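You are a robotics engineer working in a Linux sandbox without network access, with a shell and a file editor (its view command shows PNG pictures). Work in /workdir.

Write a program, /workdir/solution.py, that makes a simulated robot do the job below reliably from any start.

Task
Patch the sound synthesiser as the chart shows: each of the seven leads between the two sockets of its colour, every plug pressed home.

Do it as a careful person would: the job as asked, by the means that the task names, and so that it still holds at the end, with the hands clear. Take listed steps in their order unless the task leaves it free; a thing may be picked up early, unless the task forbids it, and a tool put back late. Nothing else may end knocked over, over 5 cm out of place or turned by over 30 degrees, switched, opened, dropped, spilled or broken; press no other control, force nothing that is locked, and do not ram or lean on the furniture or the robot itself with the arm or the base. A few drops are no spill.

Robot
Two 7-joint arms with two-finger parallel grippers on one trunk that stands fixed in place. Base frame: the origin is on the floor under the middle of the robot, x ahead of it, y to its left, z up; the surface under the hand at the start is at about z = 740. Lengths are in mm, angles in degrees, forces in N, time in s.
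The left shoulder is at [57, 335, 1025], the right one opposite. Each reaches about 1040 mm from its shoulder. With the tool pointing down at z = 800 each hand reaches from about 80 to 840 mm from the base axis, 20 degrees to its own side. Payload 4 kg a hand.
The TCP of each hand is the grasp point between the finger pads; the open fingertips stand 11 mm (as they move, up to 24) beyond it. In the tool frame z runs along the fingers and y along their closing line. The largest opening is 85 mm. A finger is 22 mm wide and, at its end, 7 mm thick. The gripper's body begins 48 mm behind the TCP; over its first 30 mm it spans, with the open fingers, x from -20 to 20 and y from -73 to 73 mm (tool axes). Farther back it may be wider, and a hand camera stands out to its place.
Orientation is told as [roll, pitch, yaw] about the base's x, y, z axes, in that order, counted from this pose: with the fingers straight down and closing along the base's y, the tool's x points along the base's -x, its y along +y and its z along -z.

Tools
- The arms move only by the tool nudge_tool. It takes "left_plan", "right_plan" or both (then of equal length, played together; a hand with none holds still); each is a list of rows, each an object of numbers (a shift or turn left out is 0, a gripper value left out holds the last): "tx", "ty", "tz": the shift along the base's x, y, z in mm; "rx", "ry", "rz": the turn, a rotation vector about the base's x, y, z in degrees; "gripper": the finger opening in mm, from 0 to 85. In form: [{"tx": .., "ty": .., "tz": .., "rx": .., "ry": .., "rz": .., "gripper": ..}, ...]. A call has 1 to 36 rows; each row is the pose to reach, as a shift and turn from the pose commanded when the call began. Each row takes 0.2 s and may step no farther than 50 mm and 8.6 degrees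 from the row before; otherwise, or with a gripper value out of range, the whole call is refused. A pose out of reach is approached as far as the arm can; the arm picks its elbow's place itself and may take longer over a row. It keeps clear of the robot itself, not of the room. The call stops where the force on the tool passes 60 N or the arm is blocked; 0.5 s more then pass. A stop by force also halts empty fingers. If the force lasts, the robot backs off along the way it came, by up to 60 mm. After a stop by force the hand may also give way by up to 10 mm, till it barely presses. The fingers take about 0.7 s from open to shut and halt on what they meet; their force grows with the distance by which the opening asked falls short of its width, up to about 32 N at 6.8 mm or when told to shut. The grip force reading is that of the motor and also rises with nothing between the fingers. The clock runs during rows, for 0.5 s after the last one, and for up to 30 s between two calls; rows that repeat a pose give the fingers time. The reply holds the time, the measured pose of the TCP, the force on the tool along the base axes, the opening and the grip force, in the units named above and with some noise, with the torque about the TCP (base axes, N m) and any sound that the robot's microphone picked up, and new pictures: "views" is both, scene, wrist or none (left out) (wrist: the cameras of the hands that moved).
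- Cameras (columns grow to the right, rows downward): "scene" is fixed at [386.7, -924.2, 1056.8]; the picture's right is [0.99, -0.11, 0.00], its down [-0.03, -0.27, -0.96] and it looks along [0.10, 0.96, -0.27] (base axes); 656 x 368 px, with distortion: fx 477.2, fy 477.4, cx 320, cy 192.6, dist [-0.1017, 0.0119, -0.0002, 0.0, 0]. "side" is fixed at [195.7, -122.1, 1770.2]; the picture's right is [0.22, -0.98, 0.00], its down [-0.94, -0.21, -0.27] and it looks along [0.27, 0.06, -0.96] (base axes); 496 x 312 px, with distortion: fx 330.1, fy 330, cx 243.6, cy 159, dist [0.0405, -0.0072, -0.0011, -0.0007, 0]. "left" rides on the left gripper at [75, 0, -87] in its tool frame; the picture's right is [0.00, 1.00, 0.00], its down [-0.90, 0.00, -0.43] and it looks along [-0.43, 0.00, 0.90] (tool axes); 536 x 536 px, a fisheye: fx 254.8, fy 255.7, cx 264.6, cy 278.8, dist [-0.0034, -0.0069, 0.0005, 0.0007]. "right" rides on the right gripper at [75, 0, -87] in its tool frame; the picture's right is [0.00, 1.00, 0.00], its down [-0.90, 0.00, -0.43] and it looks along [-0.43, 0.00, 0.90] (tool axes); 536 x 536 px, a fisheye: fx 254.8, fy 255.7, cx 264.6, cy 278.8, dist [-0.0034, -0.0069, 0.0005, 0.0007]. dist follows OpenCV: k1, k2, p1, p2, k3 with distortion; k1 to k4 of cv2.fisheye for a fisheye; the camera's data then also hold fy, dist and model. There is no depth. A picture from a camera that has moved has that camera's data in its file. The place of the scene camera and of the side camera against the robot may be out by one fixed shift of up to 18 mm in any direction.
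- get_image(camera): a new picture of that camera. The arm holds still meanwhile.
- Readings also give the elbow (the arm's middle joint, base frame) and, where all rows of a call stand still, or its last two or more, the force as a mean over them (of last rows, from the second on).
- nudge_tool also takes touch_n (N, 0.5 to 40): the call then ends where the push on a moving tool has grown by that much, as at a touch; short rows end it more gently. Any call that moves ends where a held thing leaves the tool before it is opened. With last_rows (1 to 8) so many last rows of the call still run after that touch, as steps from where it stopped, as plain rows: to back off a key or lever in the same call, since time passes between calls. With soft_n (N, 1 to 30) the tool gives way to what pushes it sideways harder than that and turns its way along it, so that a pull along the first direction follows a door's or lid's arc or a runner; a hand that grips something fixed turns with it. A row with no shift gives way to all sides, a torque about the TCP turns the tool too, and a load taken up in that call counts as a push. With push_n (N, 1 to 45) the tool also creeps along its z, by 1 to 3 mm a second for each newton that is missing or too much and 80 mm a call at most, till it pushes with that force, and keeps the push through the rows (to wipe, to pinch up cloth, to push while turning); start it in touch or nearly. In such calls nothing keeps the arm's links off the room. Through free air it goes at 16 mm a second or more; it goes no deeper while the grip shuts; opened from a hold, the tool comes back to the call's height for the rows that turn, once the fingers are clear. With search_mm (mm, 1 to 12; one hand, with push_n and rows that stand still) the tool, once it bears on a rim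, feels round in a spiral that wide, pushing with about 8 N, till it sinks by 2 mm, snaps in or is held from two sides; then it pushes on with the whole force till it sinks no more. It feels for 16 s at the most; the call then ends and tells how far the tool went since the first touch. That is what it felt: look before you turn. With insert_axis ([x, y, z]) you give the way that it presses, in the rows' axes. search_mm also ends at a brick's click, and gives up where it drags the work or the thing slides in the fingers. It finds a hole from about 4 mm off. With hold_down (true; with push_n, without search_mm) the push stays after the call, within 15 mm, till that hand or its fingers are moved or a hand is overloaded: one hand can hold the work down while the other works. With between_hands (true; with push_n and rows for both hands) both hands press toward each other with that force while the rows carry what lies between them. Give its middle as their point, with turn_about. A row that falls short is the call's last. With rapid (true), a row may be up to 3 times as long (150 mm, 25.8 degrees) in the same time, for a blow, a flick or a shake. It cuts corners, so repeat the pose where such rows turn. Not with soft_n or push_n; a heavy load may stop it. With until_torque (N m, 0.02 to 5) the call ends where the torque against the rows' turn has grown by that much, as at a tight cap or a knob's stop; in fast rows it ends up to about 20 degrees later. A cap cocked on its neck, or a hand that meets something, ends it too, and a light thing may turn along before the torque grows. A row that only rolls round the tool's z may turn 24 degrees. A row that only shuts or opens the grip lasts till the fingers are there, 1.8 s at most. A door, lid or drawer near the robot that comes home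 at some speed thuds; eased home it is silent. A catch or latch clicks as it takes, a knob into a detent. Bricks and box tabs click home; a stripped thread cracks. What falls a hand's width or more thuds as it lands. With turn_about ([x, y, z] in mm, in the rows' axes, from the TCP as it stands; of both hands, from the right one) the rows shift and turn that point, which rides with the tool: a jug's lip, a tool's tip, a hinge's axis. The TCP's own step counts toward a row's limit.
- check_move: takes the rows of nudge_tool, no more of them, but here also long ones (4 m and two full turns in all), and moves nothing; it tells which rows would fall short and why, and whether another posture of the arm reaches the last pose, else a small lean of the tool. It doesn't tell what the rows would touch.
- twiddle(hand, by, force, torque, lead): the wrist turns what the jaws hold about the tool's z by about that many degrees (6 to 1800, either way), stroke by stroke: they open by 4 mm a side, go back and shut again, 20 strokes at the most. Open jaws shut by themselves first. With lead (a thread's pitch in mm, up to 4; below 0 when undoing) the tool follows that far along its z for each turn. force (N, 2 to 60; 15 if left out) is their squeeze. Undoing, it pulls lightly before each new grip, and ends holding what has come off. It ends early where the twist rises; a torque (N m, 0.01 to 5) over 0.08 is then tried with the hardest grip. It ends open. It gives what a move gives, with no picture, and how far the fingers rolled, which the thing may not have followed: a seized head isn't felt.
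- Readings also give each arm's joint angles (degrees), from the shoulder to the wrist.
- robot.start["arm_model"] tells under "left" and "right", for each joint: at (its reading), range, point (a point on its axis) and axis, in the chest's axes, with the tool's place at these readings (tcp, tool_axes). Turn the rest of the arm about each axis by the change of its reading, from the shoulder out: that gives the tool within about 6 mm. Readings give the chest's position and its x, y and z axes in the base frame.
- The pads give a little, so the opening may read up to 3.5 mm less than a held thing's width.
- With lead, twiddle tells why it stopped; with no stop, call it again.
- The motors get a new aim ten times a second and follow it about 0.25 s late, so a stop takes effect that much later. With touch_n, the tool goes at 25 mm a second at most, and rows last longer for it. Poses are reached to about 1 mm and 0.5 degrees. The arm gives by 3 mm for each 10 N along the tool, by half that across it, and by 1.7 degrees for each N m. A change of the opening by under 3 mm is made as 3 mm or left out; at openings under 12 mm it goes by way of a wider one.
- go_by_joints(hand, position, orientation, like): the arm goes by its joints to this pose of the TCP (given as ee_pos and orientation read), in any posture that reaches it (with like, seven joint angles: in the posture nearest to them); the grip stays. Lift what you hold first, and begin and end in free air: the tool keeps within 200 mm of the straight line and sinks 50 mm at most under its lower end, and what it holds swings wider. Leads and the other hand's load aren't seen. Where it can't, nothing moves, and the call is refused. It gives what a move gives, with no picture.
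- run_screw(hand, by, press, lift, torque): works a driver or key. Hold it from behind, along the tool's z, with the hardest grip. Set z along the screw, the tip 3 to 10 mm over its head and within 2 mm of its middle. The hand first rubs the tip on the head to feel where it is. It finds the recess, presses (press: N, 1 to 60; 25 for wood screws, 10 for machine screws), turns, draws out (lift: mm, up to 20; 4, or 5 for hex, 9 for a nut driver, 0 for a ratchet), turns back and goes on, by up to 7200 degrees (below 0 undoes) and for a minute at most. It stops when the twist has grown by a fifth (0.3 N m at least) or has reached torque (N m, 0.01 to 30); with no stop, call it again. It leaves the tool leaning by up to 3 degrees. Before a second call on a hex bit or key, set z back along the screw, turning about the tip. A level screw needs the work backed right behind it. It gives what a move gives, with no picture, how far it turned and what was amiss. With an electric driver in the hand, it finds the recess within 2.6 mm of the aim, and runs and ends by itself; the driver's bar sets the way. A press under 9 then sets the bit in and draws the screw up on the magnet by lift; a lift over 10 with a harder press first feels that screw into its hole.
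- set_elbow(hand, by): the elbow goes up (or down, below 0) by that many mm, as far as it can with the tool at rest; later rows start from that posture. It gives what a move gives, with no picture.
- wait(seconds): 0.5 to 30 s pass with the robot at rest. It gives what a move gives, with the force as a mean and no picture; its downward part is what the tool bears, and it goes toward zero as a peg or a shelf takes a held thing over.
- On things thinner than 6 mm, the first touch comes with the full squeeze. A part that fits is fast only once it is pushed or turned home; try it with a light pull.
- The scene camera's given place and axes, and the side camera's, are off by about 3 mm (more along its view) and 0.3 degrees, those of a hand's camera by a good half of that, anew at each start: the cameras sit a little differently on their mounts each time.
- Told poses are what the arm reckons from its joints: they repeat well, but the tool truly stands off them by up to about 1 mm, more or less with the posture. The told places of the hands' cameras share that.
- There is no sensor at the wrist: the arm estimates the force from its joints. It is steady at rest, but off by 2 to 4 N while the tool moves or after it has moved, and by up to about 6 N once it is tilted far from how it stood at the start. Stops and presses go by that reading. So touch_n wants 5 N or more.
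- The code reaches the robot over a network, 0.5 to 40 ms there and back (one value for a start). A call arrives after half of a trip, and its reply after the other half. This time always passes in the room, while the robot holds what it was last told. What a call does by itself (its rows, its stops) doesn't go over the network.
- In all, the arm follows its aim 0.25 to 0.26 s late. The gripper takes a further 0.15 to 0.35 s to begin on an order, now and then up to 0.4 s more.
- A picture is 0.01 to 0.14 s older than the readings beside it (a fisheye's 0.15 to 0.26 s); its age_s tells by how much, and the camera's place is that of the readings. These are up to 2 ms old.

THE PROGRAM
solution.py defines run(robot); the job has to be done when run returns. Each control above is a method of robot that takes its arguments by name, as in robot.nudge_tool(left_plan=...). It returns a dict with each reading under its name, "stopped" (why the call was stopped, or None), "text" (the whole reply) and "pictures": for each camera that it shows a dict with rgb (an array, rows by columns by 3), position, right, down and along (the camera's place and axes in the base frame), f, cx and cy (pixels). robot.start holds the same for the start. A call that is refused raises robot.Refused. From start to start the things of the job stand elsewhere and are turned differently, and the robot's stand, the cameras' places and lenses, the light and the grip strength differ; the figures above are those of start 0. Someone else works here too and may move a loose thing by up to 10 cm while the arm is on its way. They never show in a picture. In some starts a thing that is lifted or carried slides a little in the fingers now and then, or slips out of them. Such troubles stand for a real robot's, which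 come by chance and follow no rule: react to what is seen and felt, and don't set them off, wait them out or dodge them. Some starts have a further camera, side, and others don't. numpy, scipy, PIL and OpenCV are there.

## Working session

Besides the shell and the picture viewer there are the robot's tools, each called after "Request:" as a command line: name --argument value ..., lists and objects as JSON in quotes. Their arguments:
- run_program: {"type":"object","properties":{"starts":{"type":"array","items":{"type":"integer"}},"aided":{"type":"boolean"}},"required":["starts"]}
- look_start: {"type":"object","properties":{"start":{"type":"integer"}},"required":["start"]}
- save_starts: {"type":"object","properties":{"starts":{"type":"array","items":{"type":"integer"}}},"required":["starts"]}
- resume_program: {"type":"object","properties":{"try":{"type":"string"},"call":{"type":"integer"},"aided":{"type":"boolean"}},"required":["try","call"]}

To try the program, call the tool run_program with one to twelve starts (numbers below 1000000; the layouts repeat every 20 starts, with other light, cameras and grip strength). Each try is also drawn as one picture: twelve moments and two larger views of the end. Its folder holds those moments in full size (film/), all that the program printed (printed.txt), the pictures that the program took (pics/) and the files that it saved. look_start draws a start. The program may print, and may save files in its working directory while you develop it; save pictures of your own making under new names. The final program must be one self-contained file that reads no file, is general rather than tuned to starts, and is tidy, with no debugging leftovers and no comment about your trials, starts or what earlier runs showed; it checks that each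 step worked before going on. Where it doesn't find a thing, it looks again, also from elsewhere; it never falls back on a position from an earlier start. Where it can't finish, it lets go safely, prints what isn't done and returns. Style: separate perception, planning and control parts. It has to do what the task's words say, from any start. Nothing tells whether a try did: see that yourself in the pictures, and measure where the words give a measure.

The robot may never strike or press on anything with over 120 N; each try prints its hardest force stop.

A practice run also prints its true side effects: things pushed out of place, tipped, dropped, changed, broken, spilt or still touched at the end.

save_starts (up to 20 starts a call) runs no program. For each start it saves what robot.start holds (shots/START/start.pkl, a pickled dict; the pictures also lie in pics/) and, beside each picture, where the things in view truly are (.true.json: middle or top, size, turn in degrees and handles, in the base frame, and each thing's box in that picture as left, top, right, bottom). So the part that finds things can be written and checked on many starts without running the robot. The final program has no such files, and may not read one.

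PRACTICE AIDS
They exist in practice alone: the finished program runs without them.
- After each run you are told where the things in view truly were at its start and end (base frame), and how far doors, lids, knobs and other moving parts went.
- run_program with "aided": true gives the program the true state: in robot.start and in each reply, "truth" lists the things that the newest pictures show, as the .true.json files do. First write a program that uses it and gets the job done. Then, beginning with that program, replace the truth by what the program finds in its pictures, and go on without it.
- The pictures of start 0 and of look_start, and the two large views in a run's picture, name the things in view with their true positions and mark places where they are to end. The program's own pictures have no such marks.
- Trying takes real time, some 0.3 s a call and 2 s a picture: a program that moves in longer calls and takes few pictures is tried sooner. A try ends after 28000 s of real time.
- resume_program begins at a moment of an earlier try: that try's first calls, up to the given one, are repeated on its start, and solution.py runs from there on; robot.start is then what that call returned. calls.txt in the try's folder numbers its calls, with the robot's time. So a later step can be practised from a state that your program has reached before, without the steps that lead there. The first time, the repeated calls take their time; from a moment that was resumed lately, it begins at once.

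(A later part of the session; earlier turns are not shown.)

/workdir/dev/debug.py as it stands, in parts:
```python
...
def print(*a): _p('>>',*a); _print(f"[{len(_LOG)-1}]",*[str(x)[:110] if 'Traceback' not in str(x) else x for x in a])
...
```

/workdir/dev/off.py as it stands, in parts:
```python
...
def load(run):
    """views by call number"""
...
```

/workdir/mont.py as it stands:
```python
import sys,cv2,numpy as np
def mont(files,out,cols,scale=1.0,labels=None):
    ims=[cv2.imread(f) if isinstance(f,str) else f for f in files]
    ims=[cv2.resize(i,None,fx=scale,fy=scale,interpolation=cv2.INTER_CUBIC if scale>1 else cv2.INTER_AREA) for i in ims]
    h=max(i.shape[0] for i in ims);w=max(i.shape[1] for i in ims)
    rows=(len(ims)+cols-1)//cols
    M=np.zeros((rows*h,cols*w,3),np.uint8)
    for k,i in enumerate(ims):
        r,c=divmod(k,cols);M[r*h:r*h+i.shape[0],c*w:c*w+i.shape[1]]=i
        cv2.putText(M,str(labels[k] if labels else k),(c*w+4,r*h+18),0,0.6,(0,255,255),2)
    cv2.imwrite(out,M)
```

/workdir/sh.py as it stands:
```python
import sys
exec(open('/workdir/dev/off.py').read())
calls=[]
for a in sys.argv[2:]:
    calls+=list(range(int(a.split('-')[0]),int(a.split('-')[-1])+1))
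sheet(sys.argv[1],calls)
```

```bash
cd /workdir; cat > /tmp/t1.py <<'E'
exec(open('/workdir/dev/off.py').read())
for run in ('014_start7','014_start12','014_start5'):
    log,view=load(run)
    print(run)
    for i in range(16,34):
        n,k,o=log[i]
        t=[x for x in o.get('truth',[]) if x['name']=='red plug']
        print(i,n,o.get('time'),len(k.get('left_plan',k.get('right_plan',[]))),[ (x['centre'],x['tilt'],round(x['yaw'])) for x in t], [p.get('age_s') for p in o.get('pictures',{}).values()])
E
python3 /tmp/t1.py
```

```text
014_start7
16 nudge_tool 39.7 1 [([579.0, 314.0, 746.0], 90, 164), ([619.0, 300.0, 746.0], 90, -19)] []
17 nudge_tool 42.0 9 [([578.0, 313.0, 996.0], 90, 147), ([619.0, 302.0, 748.0], 72, -171)] []
18 nudge_tool 48.0 27 [([402.0, 256.0, 1182.0], 75, -48), ([456.0, 204.0, 873.0], 2, 125)] []
19 get_image None 0 [([402.0, 256.0, 1182.0], 75, -48), ([456.0, 204.0, 873.0], 2, 125)] [0.198]
20 nudge_tool 50.0 6 [([402.0, 256.0, 1182.0], 75, -48), ([448.0, 202.0, 872.0], 3, 124)] []
21 get_image None 0 [([402.0, 256.0, 1182.0], 75, -48), ([447.0, 202.0, 872.0], 3, 124)] [0.177]
22 nudge_tool 52.4 5 [([402.0, 256.0, 1182.0], 75, -48), ([447.0, 201.0, 872.0], 3, 124)] []
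23 nudge_tool 53.9 1 [([402.0, 256.0, 1182.0], 75, -48), ([449.0, 199.0, 872.0], 2, 124)] []
24 nudge_tool 57.6 15 [([412.0, -100.0, 933.0], 55, -44), ([407.0, -169.0, 1145.0], 21, 143)] []
25 nudge_tool 59.2 1 [([435.0, -105.0, 875.0], 18, 174), ([407.0, -169.0, 1145.0], 21, 142)] []
26 nudge_tool 60.3 3 [([435.0, -112.0, 873.0], 17, 173), ([407.0, -168.0, 1145.0], 21, 142)] []
27 nudge_tool 63.5 13 [([435.0, -117.0, 873.0], 17, 171), ([407.0, -168.0, 1147.0], 21, 142)] []
28 get_image None 0 [([435.0, -117.0, 873.0], 17, 171), ([407.0, -168.0, 1147.0], 21, 142)] [0.227]
29 nudge_tool 65.5 5 [([435.0, -117.0, 873.0], 17, 171), ([407.0, -169.0, 1147.0], 21, 142)] []
30 get_image None 0 [([435.0, -117.0, 873.0], 17, 171), ([407.0, -169.0, 1147.0], 21, 142)] [0.229]
31 nudge_tool 68.0 7 [([435.0, -117.0, 873.0], 17, 171), ([407.0, -168.0, 1147.0], 21, 142)] []
32 nudge_tool 69.5 1 [([435.0, -118.0, 873.0], 17, 171), ([407.0, -168.0, 1147.0], 21, 142)] []
33 nudge_tool 72.5 12 [([551.0, 179.0, 814.0], 0, -165), ([522.0, 44.0, 904.0], 1, 119)] []
014_start12
16 nudge_tool 26.2 1 [([477.0, 256.0, 746.0], 90, -162), ([516.0, 270.0, 746.0], 90, 20)] []
17 nudge_tool 28.6 9 [([477.0, 256.0, 996.0], 90, -167), ([515.0, 271.0, 748.0], 72, -133)] []
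18 nudge_tool 35.4 31 [([363.0, 222.0, 1183.0], 75, -38), ([412.0, 173.0, 873.0], 4, 123)] []
19 get_image None 0 [([363.0, 222.0, 1183.0], 75, -38), ([411.0, 173.0, 873.0], 4, 123)] [0.251]
20 nudge_tool 37.3 5 [([363.0, 222.0, 1183.0], 75, -37), ([406.0, 168.0, 872.0], 5, 122)] []
21 get_image None 0 [([363.0, 222.0, 1183.0], 75, -37), ([406.0, 168.0, 872.0], 5, 122)] [0.238]
22 nudge_tool 39.2 5 [([363.0, 222.0, 1183.0], 75, -37), ([405.0, 168.0, 872.0], 5, 122)] []
23 nudge_tool 40.5 1 [([363.0, 222.0, 1183.0], 75, -37), ([406.0, 167.0, 872.0], 5, 122)] []
24 nudge_tool 44.2 15 [([373.0, -136.0, 934.0], 55, -39), ([368.0, -201.0, 1142.0], 21, 142)] []
25 nudge_tool 45.8 1 [([426.0, -141.0, 874.0], 12, 170), ([368.0, -200.0, 1142.0], 21, 142)] []
26 nudge_tool 46.9 3 [([413.0, -146.0, 871.0], 14, 172), ([368.0, -200.0, 1142.0], 21, 142)] []
27 nudge_tool 50.0 13 [([400.0, -152.0, 868.0], 16, 173), ([369.0, -201.0, 1141.0], 21, 142)] []
28 get_image None 0 [([400.0, -152.0, 868.0], 16, 173), ([369.0, -201.0, 1141.0], 21, 142)] [0.214]
29 nudge_tool 51.9 5 [([400.0, -152.0, 868.0], 16, 173), ([369.0, -201.0, 1141.0], 21, 142)] []
30 get_image None 0 [([400.0, -152.0, 868.0], 16, 173), ([369.0, -201.0, 1141.0], 21, 142)] [0.211]
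31 nudge_tool 54.1 6 [([400.0, -152.0, 868.0], 16, 173), ([369.0, -201.0, 1141.0], 21, 142)] []
32 nudge_tool 55.9 1 [([400.0, -153.0, 869.0], 16, 173), ([369.0, -201.0, 1141.0], 21, 142)] []
33 nudge_tool 59.5 14 [([451.0, 145.0, 817.0], 0, -156), ([426.0, 10.0, 902.0], 1, 132)] []
014_start5
16 nudge_tool 40.4 1 [([533.0, 140.0, 997.0], 88, 81), ([583.0, 176.0, 753.0], 60, -106)] []
17 go_by_joints 43.3 0 [([533.0, 140.0, 997.0], 88, 80), ([583.0, 176.0, 753.0], 60, -107)] []
18 nudge_tool 44.1 1 [([533.0, 140.0, 997.0], 88, 80), ([583.0, 176.0, 753.0], 60, -107)] []
19 go_by_joints 45.3 0 [([533.0, 140.0, 997.0], 88, 80), ([583.0, 176.0, 753.0], 60, -107)] []
20 nudge_tool 50.3 22 [([390.0, 115.0, 1161.0], 75, -38), ([482.0, 116.0, 854.0], 8, 155)] []
21 nudge_tool 53.6 14 [([371.0, 110.0, 1183.0], 73, -61), ([419.0, 59.0, 874.0], 2, 127)] []
22 get_image None 0 [([371.0, 110.0, 1183.0], 73, -61), ([419.0, 59.0, 874.0], 2, 127)] [0.222]
23 nudge_tool 55.6 5 [([371.0, 110.0, 1183.0], 73, -61), ([413.0, 55.0, 874.0], 3, 127)] []
24 get_image None 0 [([371.0, 110.0, 1183.0], 73, -61), ([413.0, 55.0, 874.0], 3, 127)] [0.211]
25 nudge_tool 57.4 5 [([371.0, 110.0, 1183.0], 73, -61), ([413.0, 55.0, 874.0], 3, 126)] []
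26 nudge_tool 59.2 1 [([371.0, 110.0, 1183.0], 73, -61), ([414.0, 53.0, 874.0], 3, 127)] []
27 nudge_tool 63.0 15 [([380.0, -247.0, 933.0], 53, -50), ([377.0, -312.0, 1143.0], 21, 147)] []
28 nudge_tool 64.8 1 [([420.0, -258.0, 873.0], 16, 167), ([377.0, -312.0, 1143.0], 21, 147)] []
29 nudge_tool 65.8 3 [([415.0, -260.0, 871.0], 17, 167), ([377.0, -312.0, 1142.0], 21, 147)] []
30 nudge_tool 69.0 13 [([409.0, -263.0, 870.0], 17, 168), ([377.0, -312.0, 1143.0], 21, 147)] []
31 get_image None 0 [([409.0, -263.0, 870.0], 17, 168), ([377.0, -312.0, 1143.0], 21, 147)] [0.236]
32 nudge_tool 70.7 5 [([409.0, -263.0, 870.0], 17, 168), ([377.0, -312.0, 1143.0], 21, 147)] []
33 get_image None 0 [([409.0, -263.0, 870.0], 17, 168), ([377.0, -312.0, 1143.0], 21, 147)] [0.228]
```

```bash
cd /workdir; cut -c1-200 runs/014_start0/trace.txt | head -150
```

```text
[2|5]    read_chart {'red': [(0, 0), (1, 0)], 'yellow': [(1, 1), (2, 0)], 'orange': [(2, 1), (3, 0)], 'blue': [(0, 1), (3, 1)], 'purple': [(3, 2), (4, 0)], 'green': [(1, 2), (4, 1)], 'white': [(4, 2),
[2|5] survey ['red', 'yellow', 'orange', 'blue', 'purple', 'green', 'white']
[5|8] pick_up red
[12|19]    close_on left w 11.2 f 31.8 [14.2  0.  18.8] 90 at [703.8 208.2 745.5]
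[13|22] hand_over red left
[15|28]    hanging_plug 1 1.03 off [  9.6  -0.8 -22.6] tilt 4 err [ 6.5 10.9 -6.6] tilt 4/137
[17|30]    hanging_plug 2 0.94 off [-4.1 -6.6 -8.2] tilt 5 err [-2.3 -1.7 -0.9] tilt 5/138
[17|30]    air_grasp gap 125 rpy [  6. -36.  26.]
[19|34]    close_on right w 11.2 f 31.2 [ 9.7  0.  32.5] 35 at [476.8  92.  875.1]
[19|34] hand_over red right
[21|40]    take_posture right [ 10  46 -62 111  97  46  81]
[26|51]    hanging_plug 1 0.67 off [-14.1 -67.  -52.4] tilt 36 err [ 21.3 -73.8 -41.3] tilt 31/-104
[28|53]    hanging_plug None
[28|53] >> red lead: the hanging plug doesn't keep still
[28|53] hand_over red right
[30|57]    hanging_plug 1 0.68 off [-13.7 -68.4 -52.6] tilt 37 err [ 20.7 -73.9 -41.5] tilt 31/-104
[32|59]    hanging_plug None
[32|59] >> red lead: the hanging plug doesn't keep still
[32|59] hand_over red right
[34|63]    hanging_plug 1 0.69 off [-12.8 -60.8 -50.3] tilt 36 err [ 19.1 -67.1 -37.2] tilt 31/-105
[36|65]    hanging_plug None
[36|65] >> red lead: the hanging plug doesn't keep still
[36|65] hand_over red right
[38|70]    hanging_plug 1 0.64 off [ 28.1 -69.7 -34.1] tilt 29 err [ 51.4 -76.9 -20.4] tilt 31/-105
[40|72]    hanging_plug 2 0.85 off [-52.   65.9   6.7] tilt 32 err [ 1.1 -0.2 -1.6] tilt 31/-105
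[40|72]    air_grasp gap 94 rpy [-26. -14. -23.]
[42|76]    close_on left w 10.4 f 32.0 [ 9.6 -0.  32.8] 35 at [ 447.6 -236.7  874.9]
[42|76] plug_in red left (0, 0)
[44|79]    held_plug 1 0.58 [ 9.6 -0.  32.8] 35.2 -> [ 3.4  0.  24. ] 34.7 tilt 0.5 err [ 12.   -4.2 -17.7] tilt 15/175
[44|79] >> red lead: the plug has shifted in the fingers
[44|79] hand_over red right
[49|90]    hanging_plug 1 0.70 off [ -6.3 -60.2 -52.4] tilt 33 err [ 19.6 -60.9 -34. ] tilt 30/-116
[51|92]    hanging_plug 2 0.82 off [-26.   58.1  23. ] tilt 32 err [ 0.2 -0.7 -0.1] tilt 30/-116
[51|92]    air_grasp gap 85 rpy [-24. -11. -25.]
[55|98] >> red lead: the left fingers shut to 0.0 mm, not on a plug
[55|98] hand_over red right
[57|102]    hanging_plug 1 0.65 off [ 30.  -71.6 -34. ] tilt 35 err [ 136.8 -210.1  -69.8] tilt 35/-114
[59|103]    hanging_plug 2 0.61 off [-31.1 -73.8 -40.8] tilt 42 err [ 118.  -119.   -69.8] tilt 21/-78
[59|103]    air_grasp gap 63 rpy [ -0. -23. -12.]
[60|106] >> red lead: the left hand fell short by 50 mm and 2 degrees
[60|106] hand_over red right
[62|111]    hanging_plug 1 0.69 off [ 25.5 -62.4 -31.2] tilt 32 err [ 128.6 -205.2  -66.7] tilt 33/-105
[64|113]    hanging_plug None
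[64|113] >> red lead: the hanging plug doesn't keep still
[64|113] hand_over red right
[66|117]    hanging_plug 1 0.66 off [-30.6 -26.3 -15.4] tilt 32 err [  74.6 -167.4  -50.9] tilt 33/-103
[68|119]    hanging_plug None
[68|119] >> red lead: the hanging plug doesn't keep still
[68|119] hand_over red right
[70|122]    hanging_plug 1 0.67 off [ 27.9 -66.7 -32.7] tilt 33 err [ 126.2 -213.6  -68.3] tilt 33/-104
[72|125]    hanging_plug 2 0.68 off [-28.  -62.8 -42.4] tilt 24 err [113.9 -98.8 -66.1] tilt 20/-79
[72|125]    air_grasp gap 173 rpy [-14. -57. -18.]
[76|131] >> red lead: the left fingers shut to 0.0 mm, not on a plug
[76|131] hand_over red right
[78|135]    take_posture left [ 49  60 -48  90 120  66  53]
[80|139]    hanging_plug 1 0.67 off [ 23.8 -59.7 -28.9] tilt 34 err [ 121.8 -199.5 -136.6] tilt 54/151
[82|141]    hanging_plug None
[82|141] >> red lead: the hanging plug doesn't keep still
[82|141] hand_over red right
[84|145]    hanging_plug 1 0.67 off [ 29.5 -71.3 -34.5] tilt 33 err [ 133.5 -213.8  -71.1] tilt 33/-102
[86|147]    hanging_plug None
[86|147] >> red lead: the hanging plug doesn't keep still
[86|147] hand_over red right
[88|150]    hanging_plug 1 0.67 off [-26.4 -40.5 -21.4] tilt 28 err [  78.2 -181.7  -55.6] tilt 33/-105
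[90|152]    hanging_plug None
[90|152] >> red lead: the hanging plug doesn't keep still
[90|152] hand_over red right
[92|156]    hanging_plug 1 0.69 off [-27.3 -41.5 -21.9] tilt 28 err [  73.  -185.2  -57.1] tilt 33/-104
[94|159]    hanging_plug None
[94|159] >> red lead: the hanging plug doesn't keep still
[94|159] hand_over red right
[96|163]    hanging_plug 1 0.67 off [-30.1 -31.4 -16.7] tilt 31 err [  71.1 -174.7  -52.1] tilt 33/-104
[98|165]    hanging_plug None
[98|165] >> red lead: the hanging plug doesn't keep still
[98|165] hand_over red right
[100|168]    hanging_plug 1 0.67 off [ 24.1 -60.6 -29.3] tilt 33 err [ 123.2 -206.1  -66. ] tilt 33/-102
[102|170]    hanging_plug None
[102|170] >> red lead: the hanging plug doesn't keep still
[102|170] hand_over red right
[104|174]    hanging_plug 1 0.66 off [ 30.  -72.6 -36.1] tilt 31 err [ 133.2 -216.2  -71.5] tilt 33/-104
[106|176]    hanging_plug None
[106|176] >> red lead: the hanging plug doesn't keep still
[106|176] hand_over red right
[108|180]    hanging_plug 1 0.67 off [ 28.7 -71.4 -34.1] tilt 33 err [ 130.9 -212.6  -68.7] tilt 33/-104
[110|182]    hanging_plug None
[110|182] >> red lead: the hanging plug doesn't keep still
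[110|182] hand_over red right
[112|186]    hanging_plug 1 0.67 off [-25.2 -47.7 -25.3] tilt 23 err [  76.9 -192.5  -60.1] tilt 33/-102
[114|188]    hanging_plug None
[114|188] >> red lead: the hanging plug doesn't keep still
[114|188] hand_over red right
[116|192]    hanging_plug 1 0.68 off [-30.6 -24.9 -15.4] tilt 29 err [  71.  -169.7  -51.7] tilt 33/-101
[118|194]    hanging_plug None
[118|194] >> red lead: the hanging plug doesn't keep still
[118|194] hand_over red right
[120|198]    hanging_plug 1 0.66 off [ 32.6 -79.4 -39.7] tilt 31 err [ 131.9 -226.1  -75. ] tilt 33/-103
[122|200]    hanging_plug None
[122|200] >> red lead: the hanging plug doesn't keep still
[122|200] hand_over red right
[124|204]    hanging_plug 1 0.67 off [ 29.2 -70.4 -34.4] tilt 31 err [ 129.4 -214.8  -69.9] tilt 33/-104
[126|206]    hanging_plug None
[126|206] >> red lead: the hanging plug doesn't keep still
[126|206] hand_over red right
[128|210]    hanging_plug 1 0.67 off [ 29.7 -69.4 -33.9] tilt 33 err [ 132.8 -213.6  -68.6] tilt 33/-104
[130|212]    hanging_plug 2 0.61 off [-27.8 -75.4 -48. ] tilt 42 err [ 116.3 -108.9  -73.6] tilt 21/-78
[130|212]    air_grasp gap 207 rpy [-48. -55.  12.]
[134|220] >> red lead: the left fingers shut to 0.0 mm, not on a plug
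[134|220] hand_over red right
[136|224]    take_posture left [ 42  70 -60  97 142  76  35]
[138|229]    hanging_plug 1 0.89 off [-56.2 -87.  -41.6] tilt 42 err [-34.3 -52.4 -21.1] tilt 32/-100
[140|231]    hanging_plug 2 0.63 off [-21.4  72.9  10.5] tilt 29 err [-14.   17.9   0.3] tilt 38/-95
[140|231]    air_grasp gap 111 rpy [-27. -22. -19.]
[144|238] >> red lead: the left fingers shut to 0.0 mm, not on a plug
[144|238] hand_over red right
[146|242]    hanging_plug 1 0.71 off [-18.  -64.3 -58.5] tilt 36 err [ 16.8 -62.2 -35.4] tilt 31/-97
[148|244]    hanging_plug 2 0.61 off [-18.2  44.3  16.3] tilt 44 err [  0.1 -10.3  -9.5] tilt 31/-97
[148|244]    air_grasp gap 191 rpy [-46. -54.  -1.]
[150|248]    close_on left w 10.8 f 31.5 [ 9.6 -0.  32.2] 35 at [ 441.1 -247.2  857.6]
[150|248] plug_in red left (0, 0)
[152|251]    take_posture left [ 19  68 -64 117 157  64  37]
[154|254]    held_plug 1 0.73 [ 9.6 -0.  32.2] 34.8 -> [ 3.3  0.2 23.2] 34.8 tilt 0.1 err [ 0.6  0.4 -2.4] tilt 38/-82
[154|254] >> red lead: the plug has shifted in the fingers
[154|254] hand_over red right
[159|263]    hanging_plug 1 0.68 off [ 23.4 -60.2 -29.9] tilt 32 err [ 48.5 -55.3  -8.4] tilt 31/-96
[161|265]    hanging_plug 2 0.93 off [-49.9  47.9  -4.1] tilt 32 err [ 1.4 -2.1 -1.5] tilt 32/-96
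[161|265]    air_grasp gap 98 rpy [-27. -20. -20.]
[163|268]    close_on left w 11.2 f 31.8 [ 9.3 -0.  32.9] 35 at [ 442.7 -246.2  868. ]
[163|268] plug_in red left (0, 0)
[165|271]    held_plug 1 0.88 [ 9.3 -0.  32.9] 35.1 -> [ 5.   0.4 26.7] 35.4 tilt 0.5 err [1.  0.1 0.3] tilt 1/-89
[165|271] >> red lead: the plug has shifted in the fingers
[165|271] put_down
[170|282] pick_up yellow
[177|291]    close_on right w 11.2 f 31.8 [14.7 -0.  18.8] 90 at [ 407.9 -218.8  745.5]
[178|293] hand_over yellow right
[180|299]    hanging_plug 1 1.06 off [ 11.4   3.4 -18.2] tilt 3 err [ 4.2 -7.  -3.3] tilt 3/-121
[182|300]    hanging_plug 2 1.04 off [-3.8  6.5 -8.9] tilt 3 err [0.6 0.1 0.8] tilt 3/-121
[182|300]    air_grasp gap 118 rpy [ -3. -36. -28.]
[184|304]    close_on left w 11.2 f 32.1 [ 9.5  0.  32.5] 35 at [ 478.6 -227.8  878.8]
[184|304] hand_over yellow left
[189|314]    hanging_plug 1 1.02 off [ 10.9  -6.  -32.4] tilt 15 err [ 5.7  9.9 -6.7] tilt 15/-164
[191|315]    hanging_plug 2 1.02 off [ -8.8 -11.8  -5.8] tilt 15 err [ 0.  -0.7  0.1] tilt 15/-164
[191|315]    air_grasp gap 45 rpy [  4. -20.  35.]
[193|319]    close_on right w 11.2 f 31.3 [ 9.   0.  32.1] 35 at [478.8  85.6 867. ]
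[193|319] plug_in yellow left (1, 1)
[195|323]    held_plug 1 0.79 [ 9.5  0.  32.5] 35.1 -> [ 9.4 -0.4 32.3] 34.9 tilt 0.4 err [-0.1 -0.1  0.9] tilt 2/-111
[195|323]    aim [1.2 1.5 0. ] viewfit [-0.6  0.2  0.4]
[198|327]    enter fwd/left/z [ 0.2 -0.4 -6.7] F [0.3, 1.5, 1.1] search False err [0.  0.2 0.5] tilt 2/-111
[200|330]    press 20.0 [ 0.3 -0.6 -7.5] False
[202|334]    press 26.0 [ 0.6 -0.8 -8. ] False
[205|336]    standing_plug yellow (1, 1) h 4.5 m 0.81
```

```bash
cd /workdir; python3 sh.py 014_start0 26 28 38 40 44 49 51 57 59; cat > /tmp/t1.py <<'E'
exec(open('/workdir/dev/off.py').read())
log,view=load('014_start0')
for i in range(13,60):
    n,k,o=log[i]
    t=[x for x in o.get('truth',[]) if x['name']=='red plug']
    print(i,n,o.get('time'),len(k.get('left_plan',k.get('right_plan',[]))),[ (x['centre'],x['tilt'],round(x['yaw'])) for x in t], o.get('left_ee_pos'),o.get('left_orientation'),o.get('left_width'))
E
python3 /tmp/t1.py
```

```text
13 nudge_tool 21.6 9 [([664.0, 218.0, 748.0], 72, -45), ([703.0, 205.0, 995.0], 90, -16)] [703.5, 209.2, 1013.5] [-1.7, -0.3, 71.9] 11.2
14 nudge_tool 27.6 27 [([474.0, 89.0, 874.0], 4, 137), ([433.0, 145.0, 1184.0], 75, -44)] [432.3, 146.5, 1203.8] [0.2, -15.2, -50.1] 11.2
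15 get_image None 0 [([474.0, 89.0, 874.0], 4, 137), ([433.0, 145.0, 1184.0], 75, -44)] None None None
16 nudge_tool 29.8 6 [([479.0, 94.0, 873.0], 5, 138), ([433.0, 145.0, 1184.0], 75, -44)] [432.4, 146.5, 1203.6] [0.2, -15.2, -50.1] 11.2
17 get_image None 0 [([479.0, 94.0, 873.0], 5, 138), ([433.0, 145.0, 1184.0], 75, -44)] None None None
18 nudge_tool 31.7 5 [([479.0, 94.0, 873.0], 5, 138), ([433.0, 145.0, 1184.0], 75, -44)] [432.4, 146.4, 1203.6] [0.2, -15.2, -50.1] 11.2
19 nudge_tool 33.5 1 [([479.0, 94.0, 873.0], 5, 137), ([433.0, 145.0, 1184.0], 75, -44)] [432.4, 146.4, 1203.7] [0.2, -15.2, -50.1] 11.2
20 nudge_tool 34.3 1 [([479.0, 94.0, 880.0], 5, 137), ([433.0, 145.0, 1184.0], 75, -44)] [432.4, 146.4, 1203.7] [0.2, -15.2, -50.1] 11.2
21 go_by_joints 39.9 0 [([480.0, 94.0, 879.0], 5, 137), ([433.0, 145.0, 1184.0], 75, -44)] [432.4, 146.4, 1203.7] [0.2, -15.2, -50.1] 11.2
22 nudge_tool 44.2 15 [([444.0, -269.0, 1138.0], 20, 156), ([443.0, -211.0, 935.0], 56, -43)] [438.8, -205.9, 952.1] [-0.3, -34.6, -44.8] 11.2
23 nudge_tool 46.7 1 [([443.0, -270.0, 1138.0], 20, 156), ([439.0, -233.0, 878.0], 31, -99)] [437.6, -207.0, 952.2] [-0.3, -34.6, -44.8] 85.1
24 nudge_tool 47.8 3 [([444.0, -270.0, 1138.0], 20, 156), ([440.0, -230.0, 877.0], 32, -104)] [417.2, -185.9, 992.7] [-0.3, -34.9, -44.9] 85.1
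25 nudge_tool 51.0 13 [([445.0, -269.0, 1138.0], 20, 156), ([440.0, -229.0, 877.0], 31, -104)] [445.2, -137.6, 937.2] [0.1, -35.0, -56.0] 85.1
26 get_image None 0 [([445.0, -269.0, 1138.0], 20, 156), ([440.0, -229.0, 877.0], 31, -104)] None None None
27 nudge_tool 52.9 5 [([445.0, -269.0, 1138.0], 20, 156), ([440.0, -229.0, 877.0], 31, -104)] [393.0, -271.1, 894.2] [0.0, -34.9, -24.1] 85.1
28 get_image None 0 [([445.0, -269.0, 1137.0], 20, 156), ([440.0, -229.0, 877.0], 31, -104)] None None None
29 nudge_tool 57.0 16 [([445.0, -269.0, 1137.0], 20, 156), ([440.0, -229.0, 877.0], 31, -104)] [445.0, -137.0, 938.4] [-0.1, -35.0, -55.9] 85.1
30 get_image None 0 [([445.0, -269.0, 1137.0], 20, 156), ([440.0, -229.0, 877.0], 31, -104)] None None None
31 nudge_tool 59.0 5 [([445.0, -269.0, 1137.0], 20, 156), ([440.0, -229.0, 877.0], 31, -104)] [392.1, -270.3, 893.8] [-0.1, -35.1, -23.8] 85.1
32 get_image None 0 [([445.0, -269.0, 1137.0], 20, 156), ([440.0, -229.0, 877.0], 31, -104)] None None None
33 nudge_tool 63.4 18 [([445.0, -269.0, 1138.0], 20, 156), ([443.0, -229.0, 875.0], 31, -105)] [444.8, -137.0, 937.6] [0.1, -34.8, -56.2] 85.1
34 get_image None 0 [([445.0, -269.0, 1138.0], 20, 156), ([443.0, -229.0, 875.0], 31, -105)] None None None
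35 nudge_tool 65.4 6 [([445.0, -269.0, 1138.0], 20, 156), ([443.0, -229.0, 875.0], 31, -105)] [393.7, -264.2, 896.2] [0.1, -35.2, -24.1] 85.1
36 get_image None 0 [([445.0, -269.0, 1138.0], 20, 156), ([443.0, -229.0, 875.0], 31, -105)] None None None
37 nudge_tool 69.5 16 [([445.0, -270.0, 1138.0], 20, 157), ([443.0, -229.0, 875.0], 31, -105)] [444.8, -136.9, 937.5] [-0.2, -35.2, -56.0] 85.1
38 get_image None 0 [([445.0, -270.0, 1138.0], 20, 157), ([443.0, -229.0, 875.0], 31, -105)] None None None
39 nudge_tool 71.5 6 [([445.0, -270.0, 1138.0], 20, 157), ([445.0, -237.0, 874.0], 31, -105)] [423.8, -274.5, 914.7] [0.2, -34.7, -24.1] 85.1
40 get_image None 0 [([445.0, -270.0, 1138.0], 20, 157), ([445.0, -237.0, 874.0], 31, -105)] None None None
41 nudge_tool 74.0 8 [([445.0, -270.0, 1138.0], 20, 157), ([458.0, -212.0, 891.0], 43, 173)] [449.1, -226.8, 893.4] [-25.8, -14.1, -23.1] 44.1
42 nudge_tool 75.9 1 [([445.0, -270.0, 1138.0], 20, 157), ([450.0, -225.0, 900.0], 42, 149)] [448.9, -226.5, 894.7] [-25.6, -14.1, -23.2] 10.4
43 nudge_tool 79.1 12 [([579.0, -62.0, 901.0], 0, 133), ([584.0, 69.0, 842.0], 15, 175)] [585.7, 69.4, 835.9] [-0.5, -35.0, -18.7] 10.4
44 get_image None 0 [([579.0, -62.0, 901.0], 0, 133), ([584.0, 70.0, 842.0], 15, 175)] None None None
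45 nudge_tool 82.8 10 [([445.0, -270.0, 1138.0], 20, 156), ([437.0, -205.0, 958.0], 15, 149)] [438.8, -205.6, 951.9] [0.2, -35.2, -45.2] 10.4
46 nudge_tool 85.3 1 [([445.0, -270.0, 1137.0], 20, 156), ([459.0, -252.0, 871.0], 30, -118)] [438.2, -206.9, 951.8] [0.2, -35.2, -45.2] 85.1
47 nudge_tool 86.4 3 [([445.0, -270.0, 1137.0], 20, 156), ([452.0, -240.0, 870.0], 30, -116)] [417.8, -185.6, 992.9] [0.2, -35.2, -45.2] 85.1
48 nudge_tool 89.6 13 [([445.0, -270.0, 1137.0], 20, 156), ([449.0, -235.0, 870.0], 30, -116)] [444.5, -137.3, 937.3] [0.2, -34.9, -55.8] 85.1
49 get_image None 0 [([445.0, -270.0, 1137.0], 20, 156), ([449.0, -235.0, 870.0], 30, -116)] None None None
50 nudge_tool 91.5 5 [([445.0, -270.0, 1138.0], 20, 156), ([449.0, -235.0, 870.0], 30, -116)] [400.4, -264.2, 894.8] [-0.3, -35.0, -24.0] 85.1
51 get_image None 0 [([445.0, -270.0, 1138.0], 20, 156), ([449.0, -235.0, 870.0], 30, -116)] None None None
52 nudge_tool 94.0 8 [([445.0, -270.0, 1138.0], 20, 156), ([386.0, -243.0, 877.0], 45, -97)] [452.9, -226.5, 893.1] [-23.5, -11.2, -25.3] 44.5
53 nudge_tool 95.3 1 [([445.0, -270.0, 1137.0], 20, 156), ([424.0, -207.0, 872.0], 32, -111)] [452.8, -226.7, 892.9] [-23.5, -11.1, -25.4] 0.0
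54 nudge_tool 96.6 1 [([445.0, -270.0, 1137.0], 20, 156), ([419.0, -220.0, 873.0], 32, -117)] [452.8, -226.7, 892.9] [-23.5, -11.1, -25.4] 45.2
55 nudge_tool 97.6 2 [([445.0, -270.0, 1137.0], 20, 156), ([423.0, -217.0, 873.0], 33, -114)] [453.6, -200.3, 947.0] [-23.5, -11.1, -25.3] 45.2
56 nudge_tool 101.5 17 [([445.0, -270.0, 1138.0], 20, 156), ([358.0, -99.0, 924.0], 35, -114)] [444.1, -137.4, 936.7] [0.1, -34.7, -56.0] 85.1
57 get_image None 0 [([445.0, -270.0, 1138.0], 20, 156), ([358.0, -99.0, 924.0], 35, -114)] None None None
58 nudge_tool 103.4 5 [([444.0, -270.0, 1138.0], 20, 156), ([346.0, -272.0, 892.0], 22, -76)] [423.7, -277.6, 913.1] [0.2, -35.0, -24.2] 85.1
59 get_image None 0 [([444.0, -270.0, 1138.0], 20, 156), ([346.0, -270.0, 893.0], 21, -78)] None None None
```

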